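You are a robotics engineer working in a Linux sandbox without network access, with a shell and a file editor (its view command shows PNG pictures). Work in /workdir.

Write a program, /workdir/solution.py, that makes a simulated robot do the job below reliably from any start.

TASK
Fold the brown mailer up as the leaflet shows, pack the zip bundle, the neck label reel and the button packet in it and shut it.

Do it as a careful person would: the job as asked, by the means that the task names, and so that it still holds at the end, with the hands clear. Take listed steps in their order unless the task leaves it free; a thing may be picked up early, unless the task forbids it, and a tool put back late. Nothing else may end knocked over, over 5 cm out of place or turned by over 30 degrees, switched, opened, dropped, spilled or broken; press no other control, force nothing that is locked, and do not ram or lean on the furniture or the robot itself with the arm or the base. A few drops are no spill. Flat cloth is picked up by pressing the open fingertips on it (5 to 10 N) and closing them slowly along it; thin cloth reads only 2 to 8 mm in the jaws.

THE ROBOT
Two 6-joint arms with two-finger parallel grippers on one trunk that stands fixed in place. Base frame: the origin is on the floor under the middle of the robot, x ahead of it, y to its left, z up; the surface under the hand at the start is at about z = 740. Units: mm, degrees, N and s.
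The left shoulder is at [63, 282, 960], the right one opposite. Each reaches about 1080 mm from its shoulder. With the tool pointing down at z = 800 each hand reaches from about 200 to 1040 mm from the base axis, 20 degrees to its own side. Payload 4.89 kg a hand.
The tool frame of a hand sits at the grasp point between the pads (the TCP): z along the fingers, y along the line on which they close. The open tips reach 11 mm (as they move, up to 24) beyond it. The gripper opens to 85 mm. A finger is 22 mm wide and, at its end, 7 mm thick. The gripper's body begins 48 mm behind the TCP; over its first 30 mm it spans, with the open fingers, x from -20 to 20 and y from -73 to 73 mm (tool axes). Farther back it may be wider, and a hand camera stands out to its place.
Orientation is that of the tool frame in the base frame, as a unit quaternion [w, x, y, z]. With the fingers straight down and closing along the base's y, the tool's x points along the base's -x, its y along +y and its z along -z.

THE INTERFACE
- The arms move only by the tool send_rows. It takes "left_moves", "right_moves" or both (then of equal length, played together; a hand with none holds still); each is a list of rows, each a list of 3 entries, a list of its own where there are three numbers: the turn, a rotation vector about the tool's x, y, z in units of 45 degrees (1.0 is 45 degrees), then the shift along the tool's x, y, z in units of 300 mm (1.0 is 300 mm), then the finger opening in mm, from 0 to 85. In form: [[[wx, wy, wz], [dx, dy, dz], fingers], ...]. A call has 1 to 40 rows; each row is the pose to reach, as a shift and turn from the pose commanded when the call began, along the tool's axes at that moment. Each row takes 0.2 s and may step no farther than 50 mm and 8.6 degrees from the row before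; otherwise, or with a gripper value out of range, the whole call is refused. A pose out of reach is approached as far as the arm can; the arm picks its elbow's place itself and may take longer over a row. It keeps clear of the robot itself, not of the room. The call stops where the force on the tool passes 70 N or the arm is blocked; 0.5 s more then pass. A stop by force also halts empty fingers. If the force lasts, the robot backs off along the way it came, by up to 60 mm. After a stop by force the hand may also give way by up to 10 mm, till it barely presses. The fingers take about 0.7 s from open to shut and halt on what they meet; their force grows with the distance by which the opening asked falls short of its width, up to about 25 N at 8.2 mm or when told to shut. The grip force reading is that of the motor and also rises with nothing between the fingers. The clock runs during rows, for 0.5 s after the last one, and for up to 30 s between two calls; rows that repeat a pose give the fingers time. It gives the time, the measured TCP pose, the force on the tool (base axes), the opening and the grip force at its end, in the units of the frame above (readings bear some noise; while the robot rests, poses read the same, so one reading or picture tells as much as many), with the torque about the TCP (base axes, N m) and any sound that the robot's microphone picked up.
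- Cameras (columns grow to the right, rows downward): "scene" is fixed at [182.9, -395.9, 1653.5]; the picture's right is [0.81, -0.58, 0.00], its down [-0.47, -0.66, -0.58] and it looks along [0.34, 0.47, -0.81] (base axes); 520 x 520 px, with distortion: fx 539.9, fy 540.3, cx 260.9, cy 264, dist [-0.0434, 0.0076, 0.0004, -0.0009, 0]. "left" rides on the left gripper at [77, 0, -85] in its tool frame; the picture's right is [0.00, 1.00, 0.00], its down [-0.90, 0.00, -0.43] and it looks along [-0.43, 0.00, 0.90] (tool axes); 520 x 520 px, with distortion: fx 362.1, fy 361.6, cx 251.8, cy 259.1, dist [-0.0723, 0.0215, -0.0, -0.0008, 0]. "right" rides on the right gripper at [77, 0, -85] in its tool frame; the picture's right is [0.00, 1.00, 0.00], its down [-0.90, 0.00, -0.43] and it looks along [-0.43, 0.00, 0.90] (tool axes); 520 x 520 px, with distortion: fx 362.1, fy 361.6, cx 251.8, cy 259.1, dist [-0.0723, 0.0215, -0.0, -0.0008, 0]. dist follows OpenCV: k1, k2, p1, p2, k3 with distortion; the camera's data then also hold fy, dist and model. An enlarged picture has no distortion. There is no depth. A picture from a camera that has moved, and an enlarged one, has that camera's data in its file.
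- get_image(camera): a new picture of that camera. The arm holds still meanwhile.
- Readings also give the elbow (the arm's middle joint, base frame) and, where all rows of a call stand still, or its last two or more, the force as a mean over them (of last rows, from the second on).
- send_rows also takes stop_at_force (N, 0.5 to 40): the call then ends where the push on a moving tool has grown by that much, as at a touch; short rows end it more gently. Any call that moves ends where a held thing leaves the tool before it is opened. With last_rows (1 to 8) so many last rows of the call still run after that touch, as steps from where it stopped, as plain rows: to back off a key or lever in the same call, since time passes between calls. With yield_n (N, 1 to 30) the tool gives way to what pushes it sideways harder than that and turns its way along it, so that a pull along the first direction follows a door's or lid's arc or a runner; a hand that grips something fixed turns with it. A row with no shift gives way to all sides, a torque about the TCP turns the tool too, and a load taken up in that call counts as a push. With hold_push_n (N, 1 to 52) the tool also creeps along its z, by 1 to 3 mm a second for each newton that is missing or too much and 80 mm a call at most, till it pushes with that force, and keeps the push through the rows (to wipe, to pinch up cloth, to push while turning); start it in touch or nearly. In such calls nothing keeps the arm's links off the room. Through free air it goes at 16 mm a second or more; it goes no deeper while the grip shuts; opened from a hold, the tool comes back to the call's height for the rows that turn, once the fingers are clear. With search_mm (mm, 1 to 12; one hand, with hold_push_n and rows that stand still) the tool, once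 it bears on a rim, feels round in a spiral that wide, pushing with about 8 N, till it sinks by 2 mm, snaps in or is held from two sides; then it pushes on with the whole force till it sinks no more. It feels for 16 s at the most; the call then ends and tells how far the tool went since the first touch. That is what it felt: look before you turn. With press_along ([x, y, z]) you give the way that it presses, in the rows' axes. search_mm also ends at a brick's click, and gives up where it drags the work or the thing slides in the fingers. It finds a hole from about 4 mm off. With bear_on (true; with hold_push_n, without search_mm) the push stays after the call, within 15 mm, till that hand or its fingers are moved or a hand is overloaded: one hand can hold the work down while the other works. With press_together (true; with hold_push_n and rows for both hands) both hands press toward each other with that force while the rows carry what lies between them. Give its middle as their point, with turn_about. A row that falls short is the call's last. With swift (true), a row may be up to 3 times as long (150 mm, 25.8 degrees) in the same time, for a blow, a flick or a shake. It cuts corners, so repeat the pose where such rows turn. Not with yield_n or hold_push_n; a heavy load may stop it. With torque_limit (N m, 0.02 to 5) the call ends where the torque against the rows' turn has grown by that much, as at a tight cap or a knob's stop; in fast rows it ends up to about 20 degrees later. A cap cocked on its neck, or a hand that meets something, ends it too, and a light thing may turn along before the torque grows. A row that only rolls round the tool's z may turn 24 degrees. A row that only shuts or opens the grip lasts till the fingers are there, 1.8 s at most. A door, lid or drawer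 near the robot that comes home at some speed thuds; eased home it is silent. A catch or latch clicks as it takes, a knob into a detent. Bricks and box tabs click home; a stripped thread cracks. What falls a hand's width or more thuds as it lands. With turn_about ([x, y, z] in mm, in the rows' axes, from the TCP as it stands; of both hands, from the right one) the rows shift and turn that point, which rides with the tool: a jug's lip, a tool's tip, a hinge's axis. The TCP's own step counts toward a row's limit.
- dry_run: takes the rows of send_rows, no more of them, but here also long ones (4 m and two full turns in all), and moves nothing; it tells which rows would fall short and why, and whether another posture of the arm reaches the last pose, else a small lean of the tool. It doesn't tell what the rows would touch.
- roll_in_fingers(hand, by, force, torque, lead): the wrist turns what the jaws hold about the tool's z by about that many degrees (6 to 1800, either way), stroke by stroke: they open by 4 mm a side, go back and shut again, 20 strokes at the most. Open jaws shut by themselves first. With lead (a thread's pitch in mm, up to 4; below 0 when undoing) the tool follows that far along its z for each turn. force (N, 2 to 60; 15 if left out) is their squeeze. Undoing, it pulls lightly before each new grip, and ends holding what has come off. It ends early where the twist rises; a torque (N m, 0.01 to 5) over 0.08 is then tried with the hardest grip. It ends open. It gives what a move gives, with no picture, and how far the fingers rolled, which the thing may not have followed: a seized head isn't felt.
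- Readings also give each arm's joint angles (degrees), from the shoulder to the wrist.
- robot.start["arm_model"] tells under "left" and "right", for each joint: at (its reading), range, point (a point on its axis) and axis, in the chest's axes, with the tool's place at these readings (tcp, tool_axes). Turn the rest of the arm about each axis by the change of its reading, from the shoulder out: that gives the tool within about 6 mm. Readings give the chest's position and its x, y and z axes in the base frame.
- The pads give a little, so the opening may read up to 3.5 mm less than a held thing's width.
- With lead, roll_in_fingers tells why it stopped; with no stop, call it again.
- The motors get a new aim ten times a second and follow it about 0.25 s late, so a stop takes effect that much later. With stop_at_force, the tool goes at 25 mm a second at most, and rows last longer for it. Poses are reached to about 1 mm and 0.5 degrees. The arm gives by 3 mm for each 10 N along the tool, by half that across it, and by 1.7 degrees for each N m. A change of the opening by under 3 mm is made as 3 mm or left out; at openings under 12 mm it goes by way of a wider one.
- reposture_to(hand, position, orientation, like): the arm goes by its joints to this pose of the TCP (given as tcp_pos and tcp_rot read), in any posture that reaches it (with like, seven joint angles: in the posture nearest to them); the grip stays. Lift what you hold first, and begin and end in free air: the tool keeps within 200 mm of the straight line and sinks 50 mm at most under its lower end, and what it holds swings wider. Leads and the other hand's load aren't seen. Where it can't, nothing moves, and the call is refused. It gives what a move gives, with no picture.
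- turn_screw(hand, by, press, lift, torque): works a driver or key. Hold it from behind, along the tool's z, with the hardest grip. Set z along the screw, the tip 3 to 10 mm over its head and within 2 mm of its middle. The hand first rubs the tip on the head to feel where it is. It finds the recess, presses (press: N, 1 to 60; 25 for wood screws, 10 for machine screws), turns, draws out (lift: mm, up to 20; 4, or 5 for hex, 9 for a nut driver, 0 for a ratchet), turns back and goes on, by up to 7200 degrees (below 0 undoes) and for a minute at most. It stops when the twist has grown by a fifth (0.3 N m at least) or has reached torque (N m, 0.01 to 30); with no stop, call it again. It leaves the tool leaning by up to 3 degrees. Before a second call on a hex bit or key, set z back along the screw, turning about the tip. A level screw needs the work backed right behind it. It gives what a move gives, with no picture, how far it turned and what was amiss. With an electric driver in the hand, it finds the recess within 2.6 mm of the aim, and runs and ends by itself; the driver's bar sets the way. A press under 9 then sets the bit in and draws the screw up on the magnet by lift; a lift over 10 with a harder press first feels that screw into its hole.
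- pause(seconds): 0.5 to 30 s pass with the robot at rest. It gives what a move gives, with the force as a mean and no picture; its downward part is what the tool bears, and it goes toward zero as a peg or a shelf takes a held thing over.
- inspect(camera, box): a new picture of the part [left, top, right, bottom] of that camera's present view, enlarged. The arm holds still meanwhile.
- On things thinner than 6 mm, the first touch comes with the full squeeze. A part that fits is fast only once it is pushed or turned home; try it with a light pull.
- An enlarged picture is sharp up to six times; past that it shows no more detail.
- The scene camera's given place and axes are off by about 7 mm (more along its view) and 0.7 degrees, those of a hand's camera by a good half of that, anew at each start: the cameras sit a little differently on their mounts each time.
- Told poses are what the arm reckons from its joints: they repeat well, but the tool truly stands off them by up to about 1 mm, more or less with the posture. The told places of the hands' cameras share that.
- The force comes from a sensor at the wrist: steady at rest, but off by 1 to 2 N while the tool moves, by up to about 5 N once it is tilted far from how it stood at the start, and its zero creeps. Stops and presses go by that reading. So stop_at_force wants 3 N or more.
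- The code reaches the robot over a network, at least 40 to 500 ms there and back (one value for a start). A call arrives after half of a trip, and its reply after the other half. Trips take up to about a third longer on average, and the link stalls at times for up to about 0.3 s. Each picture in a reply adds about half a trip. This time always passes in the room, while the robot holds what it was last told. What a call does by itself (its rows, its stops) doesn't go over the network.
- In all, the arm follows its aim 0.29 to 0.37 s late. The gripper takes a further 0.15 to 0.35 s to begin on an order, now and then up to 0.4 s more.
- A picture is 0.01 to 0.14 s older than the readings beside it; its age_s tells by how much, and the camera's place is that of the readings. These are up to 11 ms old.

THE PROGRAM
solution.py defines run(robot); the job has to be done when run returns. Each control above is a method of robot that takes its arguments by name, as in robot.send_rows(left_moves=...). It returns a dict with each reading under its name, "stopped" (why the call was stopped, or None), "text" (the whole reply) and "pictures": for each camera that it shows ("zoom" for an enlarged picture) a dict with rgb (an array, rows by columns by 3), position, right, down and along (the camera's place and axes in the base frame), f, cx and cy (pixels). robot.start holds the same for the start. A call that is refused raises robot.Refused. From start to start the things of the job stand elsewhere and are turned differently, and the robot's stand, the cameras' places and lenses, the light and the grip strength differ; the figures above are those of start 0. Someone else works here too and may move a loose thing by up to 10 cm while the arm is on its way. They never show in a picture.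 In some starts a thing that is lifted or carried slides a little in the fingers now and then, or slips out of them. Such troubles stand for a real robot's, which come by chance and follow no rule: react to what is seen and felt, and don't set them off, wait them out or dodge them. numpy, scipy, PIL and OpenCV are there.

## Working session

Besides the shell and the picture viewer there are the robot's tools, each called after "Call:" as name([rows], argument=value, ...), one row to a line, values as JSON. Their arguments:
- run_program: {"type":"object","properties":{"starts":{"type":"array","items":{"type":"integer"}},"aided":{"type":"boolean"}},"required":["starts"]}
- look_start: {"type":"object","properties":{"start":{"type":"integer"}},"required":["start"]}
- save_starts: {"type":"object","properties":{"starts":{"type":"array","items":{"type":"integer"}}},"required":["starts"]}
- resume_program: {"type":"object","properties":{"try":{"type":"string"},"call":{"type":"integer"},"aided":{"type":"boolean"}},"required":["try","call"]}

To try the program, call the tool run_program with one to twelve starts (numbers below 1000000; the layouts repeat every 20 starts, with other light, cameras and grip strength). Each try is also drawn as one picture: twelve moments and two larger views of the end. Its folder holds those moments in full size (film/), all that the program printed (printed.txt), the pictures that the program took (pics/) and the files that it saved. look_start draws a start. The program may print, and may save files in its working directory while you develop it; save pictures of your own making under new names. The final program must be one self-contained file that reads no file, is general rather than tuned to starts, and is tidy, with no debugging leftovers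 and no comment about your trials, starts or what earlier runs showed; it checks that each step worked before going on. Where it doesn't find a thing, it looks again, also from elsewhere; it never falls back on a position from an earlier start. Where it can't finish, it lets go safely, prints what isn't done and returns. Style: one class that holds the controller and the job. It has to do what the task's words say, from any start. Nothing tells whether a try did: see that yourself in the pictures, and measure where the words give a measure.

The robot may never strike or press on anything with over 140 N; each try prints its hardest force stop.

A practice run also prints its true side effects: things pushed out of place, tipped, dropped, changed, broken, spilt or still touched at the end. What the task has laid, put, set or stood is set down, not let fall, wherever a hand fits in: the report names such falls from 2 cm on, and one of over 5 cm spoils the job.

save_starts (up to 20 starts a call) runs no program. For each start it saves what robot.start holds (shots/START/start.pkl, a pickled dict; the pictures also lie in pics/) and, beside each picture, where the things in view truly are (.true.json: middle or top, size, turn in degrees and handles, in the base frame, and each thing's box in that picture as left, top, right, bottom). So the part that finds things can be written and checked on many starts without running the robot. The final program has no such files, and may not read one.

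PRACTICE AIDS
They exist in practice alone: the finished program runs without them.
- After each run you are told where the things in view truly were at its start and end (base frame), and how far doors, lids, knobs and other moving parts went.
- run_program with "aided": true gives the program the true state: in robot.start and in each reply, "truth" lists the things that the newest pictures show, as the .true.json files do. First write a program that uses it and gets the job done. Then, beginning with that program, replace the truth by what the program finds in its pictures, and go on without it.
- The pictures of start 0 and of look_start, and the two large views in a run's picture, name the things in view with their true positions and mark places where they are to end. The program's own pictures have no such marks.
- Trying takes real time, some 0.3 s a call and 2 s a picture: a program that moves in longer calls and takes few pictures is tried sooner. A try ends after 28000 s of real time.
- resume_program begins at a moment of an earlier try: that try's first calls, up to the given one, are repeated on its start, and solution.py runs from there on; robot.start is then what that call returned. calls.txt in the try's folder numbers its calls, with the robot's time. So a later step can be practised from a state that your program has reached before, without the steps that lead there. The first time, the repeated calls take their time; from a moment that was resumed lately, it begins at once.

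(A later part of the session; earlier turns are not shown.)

```bash
cd /workdir && wc -l src/*.py
```

```text
   76 src/dbg.py
    9 src/ed.py
   56 src/mock.py
   25 src/off.py
  154 src/p0.py
  155 src/p1.py
  159 src/p2.py
  130 src/p2b.py
  551 src/p3.py
    4 src/p4.py
   22 src/t1.py
   16 src/t2.py
   24 src/t3.py
 1381 total
```

```bash
cd /workdir/src && cat p0.py p1.py
```

```text
"""Folds the brown mailer, packs the zip bundle, the reel and the button packet in it, and shuts it.

The mailer's frame has its origin on the table under the middle of its floor, with u toward the lid, v to the
left and z up.  A side is +1 (left) or -1 (right).  Lengths are in mm, angles in degrees, forces in N.
"""
import re
from types import SimpleNamespace

import cv2
import numpy as np
from scipy.ndimage import map_coordinates
from scipy.spatial.transform import Rotation

TABLE = 740.0
HALF_CARD = 1.4
U, V, Z = np.eye(3)
HAND = {1: 'left', -1: 'right'}

GOODS = {'zip bundle': (127, 27), 'button packet': (58, 40), 'neck label reel': (50, 50)}
GOODS_HEIGHT = 16
# in the order of packing: where each item goes (u, v), and how far down the hand fits there (z of the fingertips)
SLOTS = {'neck label reel': (21, -35, 21), 'button packet': (22, 33, 21), 'zip bundle': (-19, 0, 39)}


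def mirrored(points):
    return points + [(u, -v) for u, v in points[::-1]]


# name: (parent, a point on the hinge, the way outward from the hinge, outline), all on the flat blank
PANELS = {
    'floor': (None, None, None, mirrored([(-54, 93.3), (54, 93.3)])),
    'front': ('floor', (-54, 0), (-1, 0), mirrored([(-54, 90), (-125, 90)])),
    'back': ('floor', (54, 0), (1, 0), mirrored([(54, 90), (125, 90)])),
    'lid': ('back', (125, 0), (1, 0), mirrored([(125, 82), (229.6, 82)])),
    'tuck flap': ('lid', (229.6, 0), (1, 0), mirrored([(229.6, 78.3), (277, 78.3), (290, 70.5), (295.6, 57)])),
}
for _side, _hand in HAND.items():
    _ear = [(57, 90), (123, 90), (121.2, 115), (106.8, 140.2), (57, 140.2)]
    for _name, _parent, _hinge, _outline in (
            ('front ear', 'front', 90, [(-u, v) for u, v in _ear]),
            ('back ear', 'back', 90, _ear),
            ('wing', 'lid', 82, [(126, 82), (224, 82), (201.5, 145), (171, 145), (148, 125), (133, 105)]),
            ('outer', 'floor', 93.3, [(-55.6, 93.3), (55.6, 93.3), (55.6, 164.2), (-55.6, 164.2)]),
            ('top', _hand + ' outer', 164.2, [(-52, 164.2), (52, 164.2), (52, 171.2), (-52, 171.2)]),
            ('inner', _hand + ' top', 171.2, [(-51.5, 171.2), (51.5, 171.2), (48.8, 240.3), (-48.8, 240.3)])):
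        PANELS[f'{_hand} {_name}'] = (_parent, (0, _side * _hinge), (0, _side), [(u, _side * v) for u, v in _outline])


def sin(degrees):
    return np.sin(np.radians(degrees))


def cos(degrees):
    return np.cos(np.radians(degrees))


def unit(vector):
    return np.asarray(vector, float) / np.linalg.norm(vector)


def turn(axis, degrees):
    x, y, z = unit(axis)
    cross = np.array([[0, -z, y], [z, 0, -x], [-y, x, 0]])
    return np.eye(3) + sin(degrees) * cross + (1 - cos(degrees)) * cross @ cross


def wrapped(degrees, period=360):
    return (degrees + period / 2) % period - period / 2


def pointing(along, x):
    """The tool's axes for fingers along the given direction and the camera's side as near as can be to x."""
    along = unit(along)
    x = unit(x - along * (along @ x))
    return np.stack([x, np.cross(along, x), along], 1)


def leaning(u=0, v=0):
    """The fingers' direction when the hand leans from upright toward u and toward v."""
    return -unit([np.tan(np.radians(u)), np.tan(np.radians(v)), 1])


def blend(first, second, share):
    """An orientation between two others; the wrist turns the way that keeps it inside its range."""
    down, parts = pointing(-Z, -U), []
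    for axes in (first, second):
        normal = np.cross(-Z, axes[:, 2])
        lean = normal / max(np.linalg.norm(normal), 1e-9) * np.arctan2(np.linalg.norm(normal), -axes[2, 2])
        x = Rotation.from_rotvec(-lean).apply(axes[:, 0])
        parts.append(np.array([lean[0], lean[1], np.arctan2(-x[1], -x[0])]))
    mixed = parts[0] * (1 - share) + parts[1] * share
    return (Rotation.from_rotvec(mixed * (1, 1, 0)) * Rotation.from_rotvec(mixed * Z)).as_matrix() @ down


def angle_between(first, second):
    return np.degrees(np.arccos(np.clip((np.trace(first.T @ second) - 1) / 2, -1, 1)))


def finger_reach(opening):
    """How far the fingertips stand beyond the TCP."""
    return np.sqrt(57 ** 2 - (opening / 2 - 5.3) ** 2) - 32.95


def panel_frames(angles):
    """Each panel's rotation and offset in the mailer's frame.

    An inner wall bends as far as its wall top.  'rocked' is how far the lid's weight has tipped the floor up.
    """
    rocked, pivot = turn(V, angles.get('rocked', 0)), 54 * U
    frames = {'floor': (rocked, pivot - rocked @ pivot + HALF_CARD * Z)}
    for name, (parent, hinge, outward, _) in PANELS.items():
        if parent:
            rotation, offset = frames[parent]
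            angle = angles.get(name.replace('inner', 'top'), 0) + angles.get('rocked', 0) * (name == 'back')
            if angle:
                bend, hinge = turn([outward[1], -outward[0], 0], angle), np.array([*hinge, 0.0])
                rotation, offset = rotation @ bend, rotation @ (hinge - bend @ hinge) + offset
            frames[name] = rotation, offset
    return frames


def placed_panels(state):
    """The same in the base frame, for a state that also holds the mailer's x, y and heading."""
    heading, origin = turn(Z, state['heading']), np.array([state['x'], state['y'], TABLE])
    return {name: (heading @ rotation, heading @ offset + origin)
            for name, (rotation, offset) in panel_frames(state).items()}


def outer_face(name, angles, u, v):
    """A point on the outer face of a panel, given by its place on the flat blank, and that face's normal."""
    rotation, offset = panel_frames(angles)[name]
    return rotation @ (u, v, -HALF_CARD) + offset, -rotation[:, 2]


class Setback(Exception):
    """A step did not go as it should; the hands let go and it is tried again."""


class Packer:
    """Controls both arms and carries out the job.  A pose is (TCP position, tool axes, finger opening)."""

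    def __init__(self, robot):
        self.robot = robot
        self.reading = robot.start
        self.aim = {side: (*self.measured(side), min(self.opening(side), 85.0)) for side in HAND}
        self.clicked = False
        self.table_tint = {}
        self.mounting = {}
        self.edge = None
        self.box = {'x': 560.0, 'y': 60.0, 'heading': 0.0}
        self.unsure = []
        self.goods = {}
        self.carried = None

    # ------------------------------------------------------------------ moving

    def measured(self, side):
        w, x, y, z = self.reading[HAND[side] + '_tcp_rot']
        return np.array(self.reading[HAND[side] + '_tcp_pos'], float), Rotation.from_quat([x, y, z, w]).as_matrix()

    def opening(self, side):
        return float(self.reading[HAND[side] + '_opening'])

    def resync(self, side):
        """Takes the measured pose for the commanded one, which holds where nothing pushes on the hand."""
        self.aim[side] = (*self.measured(side), self.aim[side][2])

    def note(self, reply):
        self.reading = reply
        self.clicked |= bool(re.search(r'heard:.*click', reply.get('text') or ''))

    def wait(self, seconds):
        self.note(self.robot.pause(seconds=seconds))

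    def rows_along(self, paths, speed, spin):
        """Cuts the hands' paths into rows of equal number that keep to the speed and the rate of turn."""
        rows, now = {side: [] for side in paths}, {side: self.aim[side] for side in paths}
        for index in range(max(map(len, paths.values()))):
            goal = {side: path[min(index, len(path) - 1)] for side, path in paths.items()}
            count = 1
            for side in paths:
                turns = [blend(now[side][1], goal[side][1], share) for share in np.linspace(0, 1, 5)]
                seconds = max(np.linalg.norm(goal[side][0] - now[side][0]) / speed,
                              4 * max(map(angle_between, turns, turns[1:])) / spin)
                count = max(count, int(np.ceil(seconds / 0.2 - 0.01)))
            for side in paths:
                rows[side] += [(now[side][0] + share * (goal[side][0] - now[side][0]),
                                blend(now[side][1], goal[side][1], share), goal[side][2])
                               for share in np.arange(1, count + 1) / count]
            now = goal
        return rows

    def send(self, rows, **options):
        """Sends rows of poses as they are; returns why the call was stopped, or None."""
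        moves = {}
        for side, poses in rows.items():
            start, axes, _ = self.aim[side]
            moves[HAND[side] + '_moves'] = [
                [(Rotation.from_matrix(axes.T @ turned).as_rotvec() / (np.pi / 4)).tolist(),
                 (axes.T @ (position - start) / 300).tolist(), float(np.clip(opening, 0, 85))]
                for position, turned, opening in poses]
        self.note(self.robot.send_rows(**moves, **options))
        self.aim.update({side: poses[-1] for side, poses in rows.items()})
        return self.reading['stopped']

    def move_both(self, paths, speed=150, spin=40):
        """Moves the hands along their paths.  A load that leaves the fingers stops a call, but not the move."""
        while all(paths.values()):
            rows = self.rows_along(paths, speed, spin)
            done, stopped = 40, self.send({side: poses[:40] for side, poses in rows.items()})
            if stopped:
                row = re.search(r'row (\d+)', stopped)
                done = int(row.group(1)) - 1 if row else 0
                for side in paths:
                    self.aim[side] = (*self.measured(side), rows[side][done][2])
                if 'left the tool' not in stopped:
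                    raise Setback(stopped)
            paths = {side: poses[done:] for side, poses in rows.items()}
        for side in paths:
            if np.linalg.norm(self.measured(side)[0] - self.aim[side][0]) > 25:
                raise Setback(f'the {HAND[side]} hand fell short of its pose')

    def move(self, side, path, speed=150, spin=40):
        self.move_both({side: path}, speed, spin)

    def touch(self, side, pose, force, speed=12):
        """Moves straight toward the pose until the push has grown by that force; returns the way left over."""
        start = self.aim[side][0]
        rows = self.rows_along({side: [pose]}, max(speed, np.linalg.norm(pose[0] - start) / 7.9), 40)
        stopped = self.send(rows, stop_at_force=force)
        if not stopped:
            return 0.0
        way = unit(pose[0] - start)
        left_over = max((pose[0] - self.measured(side)[0]) @ way, 0.0)
        self.aim[side] = (pose[0] - left_over * way, *pose[1:])
        return left_over

    def grip(self, side, opening):
        self.move(side, [(*self.aim[side][:2], opening)])
        return self.opening(side)

    def shifted(self, pose, u=0, v=0, z=0, opening=None):
        """The pose moved along the mailer's axes."""
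        shift = turn(Z, self.box['heading']) @ (u, v, z)
        return pose[0] + shift, pose[1], pose[2] if opening is None else opening

    def tip(self, point, along, x, opening=0, offset=None, frame=None):
        """The pose that has the fingertips, or the tool's point at offset, at a point in the mailer's frame."""
        frame = frame or self.box
        heading = turn(Z, frame['heading'])
        axes = heading @ pointing(along, x)
        offset = finger_reach(opening) * Z if offset is None else offset
        return (frame['x'], frame['y'], TABLE) + heading @ point - axes @ offset, axes, opening

    def against(self, point, normal, along, x, opening, finger):
        """The pose in which one finger (+1 or -1 on the tool's y) bears on a face at a point, without entering it."""
        axes, reach = pointing(along, x), finger_reach(opening)
        corners = np.array([(width, finger * (opening / 2 + thickness), reach - back) for width in (-11, 11)
                            for thickness, back in ((0, 0), (4.8, 0), (12, 6.5))]) @ axes.T
        end = axes @ (0, finger * (opening / 2 + 2.4), reach)
        return self.tip(point - end - normal * ((corners - end) @ normal).min(), along, x, opening, np.zeros(3))

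    def press_down(self, side, pose, force, approach):
        """Comes down on the card at the pose and keeps pressing there while the other hand works."""
        self.move(side, approach + [self.shifted(pose, z=11)], 200)
        if not 0 < self.touch(side, self.shifted(pose, z=-11), 7) < 19:
            raise Setback('the holding hand did not meet the card where it should')
        self.send({side: [self.aim[side]] * 5}, hold_push_n=force, bear_on=True,
                  press_along=(-self.aim[side][1][2]).tolist())
        self.resync(side)

    def stop_pressing(self, side, height, outward=0):
        self.send(self.rows_along({side: [self.shifted(self.aim[side], z=25),
                                          self.shifted(self.aim[side], v=side * outward, z=height + 12)]}, 150, 40))
        self.resync(side)

    def view_pose(self, side):
        return np.array([self.box['x'] + 15, self.box['y'] + side * 140, TABLE + 320]), pointing(-Z, side * V), 85

    def stand_back(self, sides):
        """Takes the hands round the mailer to where they look down on it from either side."""
        paths = {}
        for side in sides:
            (position, axes, opening), view = self.aim[side], self.view_pose(side)
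            if position[2] > TABLE + 280:
                paths[side] = [self.aim[side], view] if len(sides) > 1 else [view]
            else:
                aside = self.box['y'] + side * max(side * (position[1] - self.box['y']), 190)
                height = max(position[2] + 20, TABLE + 190)
                paths[side] = [(np.array([position[0], aside, height]), blend(axes, view[1], 0.5), opening), view]
        self.move_both(paths, 230)
        for side in sides:
            if np.linalg.norm(self.measured(side)[0] - self.aim[side][0]) > 0.9:
                self.resync(side)

    def let_go(self):
        """Sets down what is carried, opens what is gripped, and backs both hands out along their fingers."""
        if self.carried:
            self.put_aside()
        for side in HAND:
            self.resync(side)
            position, axes, _ = self.aim[side]
            if position[2] < TABLE + 280:
                opening = min(self.opening(side) + 22, 85) if self.opening(side) > 1.5 else 0
                self.grip(side, opening)
                self.send(self.rows_along({side: [(position - 80 * axes[:, 2] + 15 * Z, axes, opening)]}, 80, 40))
                self.resync(side)
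        self.stand_back(HAND)
```

```bash
cd /workdir/src && cat p3.py p4.py
```

```text
    # ------------------------------------------------------------------ handling the goods

    def in_mailer_frame(self, at):
        return (turn(Z, -self.box['heading']) @ (at[0] - self.box['x'], at[1] - self.box['y'], 0))[:2]

    def grasp_pose(self, name, at, camera_way):
        """The hand leans toward its camera, so as to clear the lid later; the zips are held near one end."""
        length, width = GOODS[name]
        zips = name == 'zip bundle'
        span, point = (width, (*at, 0) + 42 * camera_way) if zips else (length, np.array([*at, 0.0]))
        upward = Z * cos(17) + camera_way * sin(17)
        upward = unit(upward - V * max(0, (point[1] - 440) / 266 + upward[1]))
        axes = pointing(-upward, camera_way)
        height = 3 + 11 * abs(axes[2, 0]) + span / 2 * abs(axes[2, 1])
        return point + (TABLE + height) * Z - finger_reach(span) * axes[:, 2], axes, span

    def pick(self, name):
        """Takes the item off the table with the hand on its side, after a close look at it."""
        if name not in self.goods:
            self.search_for(name)
        for _ in range(5):
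            item = self.goods[name]
            side = 1 if item.at[1] > self.box['y'] else -1
            yaw = {'zip bundle': item.yaw, 'button packet': item.yaw + 90, 'neck label reel': side * 35}[name]
            way = turn(Z, yaw) @ U
            way *= np.sign(way @ (-0.8, -0.6 * side, 0))
            hover = np.array([min(item.at[0], 780), min(item.at[1], 440), TABLE + 170]), pointing(-Z, way), 85
            beside_lid = abs(item.at[1] - self.box['y']) < 260 and self.box.get('back', 0) > 30
            if beside_lid:
                hover = self.shifted(hover, z=130)
            self.move(side, [(np.r_[hover[0][:2], max(self.aim[side][0][2] - 60, hover[0][2])], *hover[1:]), hover], 230)
            if name not in self.note_goods([self.picture(side)]):
                self.search_for(name)
            elif np.linalg.norm(self.goods[name].at - item.at) < 12 and (
                    name == 'neck label reel' or abs(wrapped(self.goods[name].yaw - item.yaw, 180)) < 8):
                break
        else:
            raise Setback(f'the {name} does not stay in one place')
        if name != 'neck label reel':
            way = turn(Z, wrapped(self.goods[name].yaw - item.yaw, 180)) @ way
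        position, axes, span = self.grasp_pose(name, self.goods[name].at, way)
        self.move(side, [(position + 28 * Z, axes, span + 20)], 180)
        if self.touch(side, (position, axes, span + 20), 6, 25) > 4:
            raise Setback(f'the fingers came down on something beside the {name}')
        self.grip(side, span - 6)
        self.carried = SimpleNamespace(name=name, side=side, span=span, way=way, grasp=self.aim[side],
                                       at=self.goods[name].at)
        self.move(side, [self.shifted(self.aim[side], z=28)], 80)
        self.check_hold()

    def check_hold(self):
        held = self.carried
        if not held.span - 4.8 < self.opening(held.side) < held.span + 6:
            self.carried = None
            raise Setback(f'the {held.name} is not in the fingers')

    def carrying(self, at, way):
        """The pose that holds the carried item as it lay, with its middle at a place and the camera toward way."""
        held = self.carried
        rotation = turn(Z, np.degrees(np.arctan2(np.cross(held.way, way)[2], held.way @ way)))
        position, axes, opening = held.grasp
        return (*at, 0) + rotation @ (position - (*held.at, 0)), rotation @ axes, opening

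    def put_aside(self):
        """Sets the carried item down on a free place outside the room that the folding needs."""
        held = self.carried
        others = [item.at for name, item in self.goods.items() if name != held.name]
        nearest = max(self.edge + 80, 500)
        places = [np.array([nearest + ahead, held.side * aside]) for aside in (390, 490) for ahead in (0, 100, 200)]
        free = [at for at in places if all(np.linalg.norm(at - other) > 95 for other in others)]
        at = min(free, key=lambda place: np.linalg.norm(place - held.at) + 3 * abs(place[1]))
        pose = self.carrying(at, -U)
        height = max(self.aim[held.side][0][2] - pose[0][2], 28)
        self.move(held.side, [self.shifted(pose, z=height), self.shifted(pose, z=12)], 150)
        self.check_hold()
        self.touch(held.side, self.shifted(pose, z=-1), 5, 20)
        self.carried = None
        self.grip(held.side, held.span + 16)
        self.move(held.side, [self.shifted(self.aim[held.side], z=130)], 200)
        self.goods[held.name] = SimpleNamespace(at=at, yaw=90 if held.name == 'button packet' else 0)

    def in_the_way(self, name):
        """Whether the item lies where the mailer is to be folded, or where the blank passes on its way there."""
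        item, (length, width) = self.goods[name], GOODS[name]
        way = np.array([cos(item.yaw), sin(item.yaw)])
        points = [item.at + way * share * (length - width) / 2 for share in (-1, 0, 1)]
        if min(abs(y) for _, y in points) < 315 + width / 2:
            return True
        start = np.array([self.box[key] for key in ('x', 'y', 'heading')])
        for pose in np.linspace(start, (self.edge + 95, 0, 0), 8):
            for x, y in points:
                u, v, _ = turn(Z, -pose[2]) @ (x - pose[0], y - pose[1], 0)
                if any(cv2.pointPolygonTest(np.float32(panel[3]), (u, v), True) > -width / 2 - 8
                       for panel in PANELS.values()):
                    return True
        return False

    def make_room(self):
        for name in GOODS:
            if name not in self.goods:
                self.search_for(name)
        for name in sorted(GOODS, key=lambda name: -abs(self.goods[name].at[1])):
            if self.in_the_way(name):
                self.pick(name)
                self.put_aside()
        self.note_goods(self.look(reach=120))
        return not any(self.in_the_way(name) for name in GOODS)

    def is_packed(self, name):
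        u, v = self.in_mailer_frame(self.goods[name].at)
        return abs(u) < 45 and abs(v) < 72

    def pack(self, name):
        """Carries the item low to the mailer, lifts it over the wall and sets it in as deep as the hand fits."""
        if self.is_packed(name):
            return True
        self.pick(name)
        held, side = self.carried, self.carried.side
        zips = name == 'zip bundle'

        def inside():
            u, v, z = SLOTS[name]
            if zips:
                return self.tip((u, v + side * 40, z), -Z, side * V, held.grasp[2], finger_reach(held.span) * Z)
            return self.tip((u, v, z), leaning(-20, -16 * np.sign(v)), -U, held.grasp[2], finger_reach(held.span) * Z)

        goal, position = inside(), self.aim[side][0]
        aside = np.array([goal[0][0], self.box['y'] + side * 230, position[2]])
        level = self.carrying(held.at, turn(Z, self.box['heading']) @ (side * V if zips else -U))[1]
        self.move(side, [(aside, level, goal[2])], 150)
        self.check_hold()
        self.look([-side], reach=120)
        self.move(-side, [self.shifted(self.aim[-side], v=-side * 110)], 230)
        goal = inside()
        above = self.shifted(goal, z=122 - SLOTS[name][2] if zips else 70)
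        self.move(side, [(np.r_[aside[:2], above[0][2]], *above[1:]), above], 150)
        self.check_hold()
        self.move(side, [self.shifted(goal, z=45)], 80)
        if self.touch(side, goal, 5, 25) > 10:
            self.move(side, [above], 80)
            raise Setback(f'the {name} met something on its way in')
        self.carried = None
        self.grip(side, held.span + 6)
        self.move(side, [above], 100)
        self.move(side, [self.shifted(above, u=-30, v=side * 100, z=50)], 200)
        if name not in self.note_goods(self.look()):
            self.search_for(name)
        return self.is_packed(name)

    # ------------------------------------------------------------------ raising the front and back walls

    def bring_to_edge(self):
        """Slides the blank under a fingertip on each side flap till its front wall overhangs the table's edge."""
        def on_flap(side, share, z):
            x, y, heading = now + share * miss
            spot = (x, y, TABLE + z + finger_reach(0)) + turn(Z, heading) @ V * side * 150
            return spot, pointing(-Z, side * V), 0

        for _ in range(5):
            now = np.array([self.box[key] for key in ('x', 'y', 'heading')])
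            miss = (max(self.edge + 95, 394), 0, 0) - now
            overhang = self.edge + 125 - self.box['x'] - 40 * sin(self.box['heading'])
            if 14 < overhang < min(42, self.edge - 262) and (np.abs(miss[1:]) < (25, 6)).all():
                return True
            self.move_both({side: [on_flap(side, 0, 150), on_flap(side, 0, 24)] for side in HAND}, 200)
            for side in HAND:
                if not 0 < self.touch(side, on_flap(side, 0, -8), 5, 20) < 18:
                    raise Setback('a fingertip did not meet the flat blank')
            self.move_both({side: [on_flap(side, 0, -4)] for side in HAND})
            self.move_both({side: [on_flap(side, share, -4) for share in np.linspace(0.15, 1.05, 7)] for side in HAND}, 60)
            self.move_both({side: [on_flap(side, 1.05, z) for z in (20, 150)] for side in HAND})
            self.box.update(zip(('x', 'y', 'heading'), now + miss))
            self.look(reach=80)
        return False

    def raise_front(self):
        """One hand holds the floor; the other lifts the front wall from below and creases it well past upright."""
        def push(angle, lean=28):
            along = leaning(-lean, 0)
            inward = np.sign(pointing(along, -V)[0, 1])
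            if angle >= 74:
                point, _ = outer_face('front', {'front': angle}, -113, -40)
                return self.tip(point, along, -V, 0, (0, 4.8 * inward, 23.8))
            point, _ = outer_face('front', {'front': angle}, -125, -40)
            return self.tip(point, along, -V, 0, (0, 11 * inward, 7.8))

        start = max(self.box.get('front', 0) - 10, 0)
        if not start and not self.bring_to_edge():
            return False
        ready = self.shifted(push(start, 12), u=-10)
        hold = self.tip((21, 0, 3), leaning(17, 17), V)
        self.move(-1, [self.shifted(ready, u=-25, v=-60, z=170)], 230)
        self.press_down(1, hold, 45, [self.shifted(hold, z=110)])
        self.unsure = ['front']
        self.move(-1, [self.shifted(ready, u=-20, z=90), self.shifted(ready, z=30), ready], 200)
        angles = (0, 5, 10, 15, 20, 30, 40, 50, 60, 70, 80, 90, 100, 110, 120, 131, 142)
        self.move(-1, [push(start)] + [push(angle) for angle in angles if angle > start], 55)
        self.wait(25 if start else 14)
        back = push(70)
        self.move(-1, [push(angle) for angle in (130, 119, 108, 97, 86, 75)] + [self.shifted(back, u=-15)], 100)
        self.move(-1, [self.shifted(back, u=-15, v=-150, z=120)], 230)
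        self.stop_pressing(1, 100)
        self.box['front'] = 82
        self.look()
        return self.box['front'] > 76

    def front_hold(self, angle, opening, frame, roll=0, about=0, lift=0, depth=30):
        """The left hand on the front wall standing at that angle, with the mailer rolled about the line v = about."""
        upward, rolled, axis = Z * sin(angle) - U * cos(angle), turn(U, -roll), V * about
        point = np.array([-54, 30, HALF_CARD + lift]) + upward * (71 - depth)
        if opening:
            upward = turn(V, -6 if depth > 0 else -10) @ upward
        return self.tip(rolled @ (point - axis) + axis, rolled @ -(upward * cos(15) + V * sin(15)), rolled @ V,
                        opening, 23.8 * Z, frame)

    def pinch(self, side, approach):
        self.move(side, approach, 200)
        if not 1.5 < self.grip(side, 0) < 9:
            raise Setback('the holding hand missed the wall')

    def pinch_front(self):
        angle = self.box['front']
        above, astride = (self.front_hold(angle, 36, self.box, depth=depth) for depth in (-12, 30))
        self.pinch(1, [self.shifted(above, -45, 70, 110), self.shifted(above, -45, 0, 20), above, astride,
                       self.front_hold(angle, 0, self.box)[:2] + (22,)])

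    def release_front(self, frame, angle):
        self.grip(1, 22)
        above, astride = (self.front_hold(angle, 36, frame, depth=depth) for depth in (-12, 30))
        self.move(1, [astride, above, self.shifted(above, u=-45, z=25)])

    def work_place(self, heading=0.0):
        return {'x': float(np.clip(520, self.edge + 105, self.edge + 145)), 'y': 0.0, 'heading': heading}

    def lift_back(self):
        """Tilts the blank by its front wall to get a finger under the far end, and gives the back its first bend."""
        along = turn(Z, 10) @ leaning(0, -66)
        axes, front = pointing(along, V), self.box['front']

        def under(angle, sag=1):
            point, normal = outer_face('tuck flap', {'back': angle, 'lid': 9 * sag, 'tuck flap': 3 * sag}, 264, -78)
            point = point + normal * (11 * abs(axes[:, 0] @ normal) + 12 * abs(axes[:, 1] @ normal)) + along * 28
            return self.tip(np.maximum(point, (-np.inf, -np.inf, 14)), along, V)

        self.unsure = ['back', 'rocked']
        self.pinch_front()
        frame = {**self.work_place(), 'x': self.edge + 95}
        self.box.update(frame)
        start = under(0, 0)
        self.move(1, [self.front_hold(front, 0, frame, lift=2)], 60, 20)
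        self.move_both({1: [self.front_hold(front, 0, frame, roll=13, about=200)],
                        -1: [self.shifted(start, v=-45, z=120)]}, 230)
        self.move(-1, [self.shifted(start, v=-45), start])
        self.move(1, [self.front_hold(front, 0, frame)], 60, 15)
        self.grip(1, 36)
        hold = self.tip((0, -10, 3), leaning(-8, 25), -U)
        self.press_down(1, hold, 45, [self.front_hold(front, 36, frame, depth=-30), self.shifted(hold, z=97)])
        self.move(-1, [under(angle) for angle in (6, 12, 20, 30, 40, 50, 60, 70, 80)], 100)
        self.move(-1, [under(angle, 0) for angle in (65, 50, 33, 24)] + [self.shifted(under(24, 0), v=-90)])
        self.stop_pressing(1, 100)
        self.box.update(back=0, rocked=30)
        self.look()
        return self.box['back'] + self.box['rocked'] > 20

    def raise_back(self):
        """With the left flap held down, a finger behind the lid creases the back wall well past upright."""
        def push(angle, bend=8):
            point, _ = outer_face('lid', {'back': angle, 'lid': bend}, 254 if angle <= 80 else 214, -60)
            point += (11, 0, -34 if angle <= 80 else 0)
            return self.tip(np.maximum(point, (-np.inf, -np.inf, 6)), leaning(0, -45), -U)

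        self.box['back'] += self.box.pop('rocked', 0)
        self.unsure = ['back', 'rocked']
        start = min(self.box['back'] - 13, 60)
        hold = self.tip((9, 159, 3), leaning(0, 33), V, 70)
        self.press_down(1, hold, 45, [self.shifted(hold, v=40, z=170), self.shifted(hold, z=107)])
        first = push(start, 0)
        self.move(-1, [self.shifted(first, v=-130, z=150), self.shifted(first, v=-130), first], 200)
        self.move(-1, [push(angle) for angle in (45, 60, 70, 80, 95, 110, 125, 139) if angle > start], 120)
        self.wait(14)
        self.move(-1, [push(angle, 0) for angle in (125, 110, 95, 80, 66)] + [self.shifted(push(66, 0), v=-150, z=30)])
        self.stop_pressing(1, 110, 30)
        self.box['back'] = 78
        self.look()
        return self.box['back'] > 68 and self.box.pop('rocked') < 6

    # ------------------------------------------------------------------ closing the sides

    def back_hold(self, angle, opening, frame, roll=0, about=0, lift=0, out=0):
        """The right hand, from the side, on the back wall and its ear; arguments as for the front hold."""
        upward, rolled, axis = U * cos(angle) + Z * sin(angle), turn(U, roll), -V * about
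        along = V * cos(20) - upward * sin(20)
        point = np.array([54, -76, HALF_CARD + lift]) + upward * 42 - along * out
        return self.tip(rolled @ (point - axis) + axis, rolled @ along, rolled @ upward, opening, 23.8 * Z, frame)

    def squeeze(self, side, name, angles, u, radius, yaw=0, widest=85):
        """One finger turns an ear or a wing, while the other comes to lie behind the panel that it hangs on."""
        parent, (_, hinge), _, _ = PANELS[name]
        along = np.array([sin(yaw) * sin(60), -side * cos(yaw) * sin(60), -cos(60)])
        axes = pointing(along, Z)
        finger = np.sign(-axes[0, 1] * u)
        point, normal = outer_face(name, angles, u, hinge + side * radius)
        corner = self.tip(outer_face(parent, angles, u, hinge + side * HALF_CARD)[0], -Z, -U, 0, np.zeros(3))[0]
        opening = 20
        for _ in range(4):
            position, turned, _ = self.against(point, normal, along, Z, opening, finger)
            opening = np.clip(opening / 2 + (position - corner) @ turned[:, 1] * finger + 0.5, 0, widest)
        return self.against(point, normal, along, Z, opening, finger)

    def fold_ear(self, side, wall):
        name, end = f'{HAND[side]} {wall} ear', 1 if wall == 'back' else -1

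        def at(angle, yaw=0, widest=85, radius=40, standing=max(self.box[wall], 88)):
            return self.squeeze(side, name, {wall: standing, name: angle}, 82 * end, radius, yaw * (end > 0), widest)

        first = at(0, 0, 0, 36, self.box[wall] - 3)
        self.move(side, [self.shifted(first, 14 * end, side * 35, 10), self.shifted(first, u=14 * end)], 200)
        steps = ((0, 0, 0, 36), (20, 0, 0, 36), (40, 0, 25, 38), (60, 3, 45), (80, 6, 55), (100, 10), (115, 12),
                 (130, 14), (148, 16, 85, 42))
        self.move(side, [at(*step) for step in steps], 60)
        self.wait(3)
        last = at(70, 5, 55)
        self.move(side, [at(120, 12), at(95, 10), last, self.shifted(last, v=side * 55, z=10)], 100)
        self.box[name] = 85

    def roll_wall(self, side, hold):
        """Raises the side flap, rolls its inner wall over the ears and pinches its tabs into the floor's slots."""
        outer, top, inner = (f'{HAND[side]} {part}' for part in ('outer', 'top', 'inner'))
        finger, u = -side, -12

        def under_end(angle, roll):
            point, _ = outer_face(inner, {outer: angle, top: roll / 2}, u, side * 240)
            position, axes, opening = self.tip(point, leaning(0, side * 40), -U, 0, (0, finger * 12, 1.8))
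            return np.maximum(position, (-np.inf, -np.inf, TABLE + 23)), axes, opening

        def on_face(angle, roll, lean, radius, opening=None):
            point, normal = outer_face(inner, {outer: angle, top: roll / 2}, u, side * (171.2 + radius))
            along = leaning(0, side * lean)
            if opening is None:
                opening = 30
                for _ in range(4):
                    position, axes, _ = self.against(point, normal, along, -U, opening, finger)
                    other = position + axes @ (0, -finger * opening / 2, finger_reach(opening))
                    opening += (95.2 - side * self.in_mailer_frame(other)[1]) / cos(lean)
            return self.against(point, normal, along, -U, opening, finger)

        def astride(opening, z):
            return self.tip((u, side * (95.2 - max(opening, 10) / 2), z), -Z, -U, opening)

        start = self.shifted(under_end(0, 0), v=-side * 12)
        self.move_both({-side: [hold(tilted=True)], side: [self.shifted(start, v=side * 42, z=60)]}, 200)
        self.move(side, [self.shifted(start, v=side * 42), start])
        self.move(-side, [hold()], 60, 15)
        self.move(side, [under_end(angle, 12) for angle in (12, 20, 30, 40)]
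                  + [on_face(angle, 14, lean, 40, opening)
                     for angle, lean, opening in ((50, 40, 0), (65, 38, 15), (80, 30, 35), (90, 25, 50))], 90)
        self.move(side, [on_face(90, roll, 25, 40, 52) for roll in (30, 50, 70)] + [on_face(90, 90, 22, 36)], 60)
        for step in ((105, 16, 36), (120, 10, 38), (135, 5, 41), (150, 0, 48)):
            self.move(side, [on_face(90, *step)], 40)
        self.clicked = False
        self.move(side, [astride(44, 22)], 40)
        for opening in (44, 34, 25, 17, 11, 0):
            self.move(side, [astride(opening, 8)] * 2, 40)
        closed = self.opening(side)
        self.grip(side, 26)
        self.move(side, [astride(10, 8)[:2] + (26,), self.shifted(astride(10, 92), opening=26)], 100)
        self.grip(side, 0)
        self.move(side, [astride(0, 82)], 60)
        for force in (15, 20):
            self.touch(side, self.shifted(astride(0, 60), v=-side), force)
        self.move(side, [self.shifted(self.aim[side], z=45)], 100)
        self.move(side, [self.shifted(self.aim[side], -25, side * 60, 30)])
        self.box.update({outer: 90, top: 90, 'front': 90, 'back': 90,
                         HAND[side] + ' front ear': 90, HAND[side] + ' back ear': 90})
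        return self.clicked and closed < 14

    def close_side(self, side):
        """The other hand holds a wall upright while this one turns both ears in and rolls the side wall over them."""
        frame = self.work_place()
        if side > 0:
            angle = self.box['back']
            outside = self.back_hold(angle, 40, self.box, out=85)
            self.pinch(-1, [self.shifted(outside, z=110), outside, self.back_hold(angle, 40, self.box)])

            def hold(tilted=False):
                if tilted:
                    return self.back_hold(80, 0, frame, roll=7, about=150, lift=8)
                return self.back_hold(87, 0, frame, lift=-2)

            self.move(-1, [self.back_hold(angle, 0, frame, lift=3), hold()], 60, 20)
            self.box.update(frame, back=87)
        else:
            self.pinch_front()

            def hold(tilted=False):
                if tilted:
                    return self.front_hold(90, 0, frame, roll=9, about=150)
                return self.front_hold(90, 0, frame, lift=-2)

            self.move(1, [self.front_hold(self.box['front'], 0, frame, lift=1), hold()], 60, 20)
            self.box.update(frame, front=90)
        self.look([side])
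        self.unsure = [HAND[side] + ' outer', HAND[side] + ' top']
        self.move(side, [self.tip((60, side * 185, 150), leaning(0, side * 50), Z)], 230)
        for wall in ('back', 'front'):
            self.fold_ear(side, wall)
        self.move(side, [self.shifted(self.aim[side], v=side * 10, z=40)])
        latched = self.roll_wall(side, hold)
        if side > 0:
            self.grip(-1, 38)
            self.move(-1, [self.back_hold(88, 38, frame, out=95)])
        else:
            self.release_front(frame, 90)
        self.look()
        return latched and self.box[HAND[side] + ' outer'] > 80

    # ------------------------------------------------------------------ shutting the lid

    def bend_flap(self):
        """Swings the mailer round a little, so that the right hand can take the tuck flap by its end and crease it."""
        def on_flap(angle, opening, out=0):
            rotation, offset = panel_frames({**self.box, 'tuck flap': angle})['tuck flap']
            along = V * cos(5) - rotation[:, 0] * sin(5)
            return self.tip(rotation @ (271.6, -56, 0) + offset - along * out, along, rotation[:, 0], opening, 23.8 * Z)

        self.pinch_front()
        frame = self.work_place(27)
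        self.move(1, [self.front_hold(90, 0, frame)], 60, 20)
        self.box.update(frame)
        self.look([-1])
        start, self.unsure = self.box['tuck flap'], ['tuck flap']
        self.pinch(-1, [self.shifted(on_flap(start, 40, 80), z=50), on_flap(start, 40, 60), on_flap(start, 40)])
        self.move(-1, [on_flap(angle, 0) for angle in (15, 30, 45, 60, 75, 90, 105, 114) if angle > start])
        self.wait(3)
        self.move(-1, [on_flap(angle, 0) for angle in (100, 85, 68)])
        self.grip(-1, 30)
        self.move(-1, [on_flap(68, 30, 110)])
        self.move(-1, [self.tip((70, -190, 210), leaning(0, -60), Z, 30)])
        frame = self.work_place()
        self.move(1, [self.front_hold(90, 0, frame)], 60, 20)
        self.box.update(frame)
        self.box['tuck flap'] = 65
        self.release_front(frame, 90)
        self.look()
        return self.box['tuck flap'] > 52

    def hold_side_wall(self):
        """The right hand presses the mailer down by the top of its side wall, clear of the lid's way."""
        hold = self.tip((0, -85.5, 77), leaning(0, -24), -V, 70, (-11, 0, finger_reach(70)))
        self.press_down(-1, hold, 25, [self.shifted(hold, -30, -110, 130), self.shifted(hold, 0, -45, 36)])

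    def fold_wing(self, side):
        name = HAND[side] + ' wing'

        def at(angle, widest=85, lid=2):
            return self.squeeze(side, name, {'back': 88, 'lid': lid, name: angle}, 187, 48, 0, widest)

        frame = self.work_place()
        if side > 0:
            self.hold_side_wall()
        else:
            self.pinch_front()
            self.move(1, [self.front_hold(90, 0, frame, lift=-2)], 60, 20)
            self.box.update(frame)
        first, self.unsure = at(0, 0, -2), [name]
        self.move(side, [self.shifted(first, 14, side * 45, 70), self.shifted(first, 14, side * 45, 10),
                         self.shifted(first, u=14)], 200)
        steps = ((0, 0, 0), (15, 0, 8), (40, 25, 8), (60, 50, 6), (80, 60, 4), (100,), (115,), (130,), (145,), (158,))
        self.move(side, [at(*step) for step in steps], 60)
        self.wait(3)
        self.move(side, [at(130), at(100), at(75, 60), self.shifted(at(75, 60), v=side * 55, z=20)], 100)
        if side > 0:
            self.stop_pressing(-1, 30, 60)
        else:
            self.release_front(frame, 90)
        self.box[name] = 90
        self.look()
        return self.box[name] > 80

    def shut(self):
        """Cages lid and tuck flap between the left fingers, leads the flap in behind the front wall, presses home."""
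        def caged(lid, flap, radius, lean, slack=0):
            angles, along = {'back': 89, 'lid': lid, 'tuck flap': flap}, leaning(lean, 0)
            finger = np.sign(-pointing(along, V)[0, 1])
            point, normal = outer_face('tuck flap', angles, 229.6 + radius, 10)
            on_lid, lid_normal = outer_face('lid', angles, 180, 0)
            on_lid = self.tip(on_lid, -Z, -U, 0, np.zeros(3))[0]
            lid_normal, opening = turn(Z, self.box['heading']) @ lid_normal, 45
            for _ in range(4):
                position, axes, _ = self.against(point, normal, along, V, opening, finger)
                other = position + axes @ (0, -finger * opening / 2, finger_reach(opening))
                gap = (on_lid - other) @ lid_normal / (-finger * axes[:, 1] @ lid_normal)
                opening = min(85, opening + gap + slack)
            return self.against(point, normal, along, V, opening, finger)

        def on_lid(lid, radius, opening, lean=0):
            along = leaning(lean, 0)
            point, normal = outer_face('lid', {'back': 89, 'lid': lid}, 125 + radius, 10)
            return self.against(point, normal, along, V, opening, np.sign(pointing(along, V)[0, 1]))

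        self.hold_side_wall()
        first, self.unsure = caged(0, 55, 40, 10, 12), ['lid', 'tuck flap']
        self.move(1, [self.shifted(first, v=60, z=70), self.shifted(first, z=35), first], 200)
        steps = ((3, 70, 40, 10, 12), (5, 85, 40, 10, 12), (6, 100, 40, 10, 10), (7, 112, 40, 10, 8), (12, 114, 40, 8),
                 (20, 114, 40, 5), (30, 114, 38, 0), (38, 115, 36, -5), (46, 116, 35, -10), (52, 116, 35, -10),
                 (58, 116, 34, -10), (63, 113, 30, -10), (67, 110, 26, -10))
        for first_step in range(0, len(steps), 3):
            self.move(1, [caged(*step) for step in steps[first_step:first_step + 3]], 50)
        self.move(1, [on_lid(67, 62, 70, -8), on_lid(72, 66, 75, -5), on_lid(78, 70, 80), on_lid(84, 80, 80),
                      on_lid(87, 88, 80)], 40)
        self.touch(1, on_lid(98, 88, 80), 15, 10)
        self.wait(3)
        self.move(1, [self.shifted(self.aim[1], z=70)], 50)
        self.stop_pressing(-1, 50, 40)
        self.box.update({'lid': 90, 'tuck flap': 90})
        self.look(low=True)
        return self.box['lid'] > 85 and self.box['tuck flap'] > 80

    # ------------------------------------------------------------------ the job

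    def attempt(self, step, *arguments):
        """Runs a step till its own check says that it has worked, three times at the most."""
        for _ in range(3):
            try:
                if step(*arguments):
                    return True
            except (Setback, self.robot.Refused) as trouble:
                print('Setback:', trouble)
                self.let_go()
                self.look(reach=120)
        return False

    def do_job(self):
        steps = [('making room', self.make_room),
                 ('raising the front wall', self.raise_front),
                 ('lifting the back wall', self.lift_back),
                 ('raising the back wall', self.raise_back),
                 ('closing the left side', self.close_side, 1),
                 ('closing the right side', self.close_side, -1),
                 *((f'packing the {name}', self.pack, name) for name in SLOTS),
                 ('bending the tuck flap', self.bend_flap),
                 ('folding the right wing', self.fold_wing, -1),
                 ('folding the left wing', self.fold_wing, 1),
                 ('shutting the lid', self.shut)]
        try:
            self.survey()
            while steps and self.attempt(*steps[0][1:]):
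                steps.pop(0)
        except (Setback, self.robot.Refused) as trouble:
            print('Giving up:', trouble)
        print('Not done: ' + ', '.join(step[0] for step in steps) if steps else 'The mailer is packed and shut.')


def run(robot):
    Packer(robot).do_job()
```

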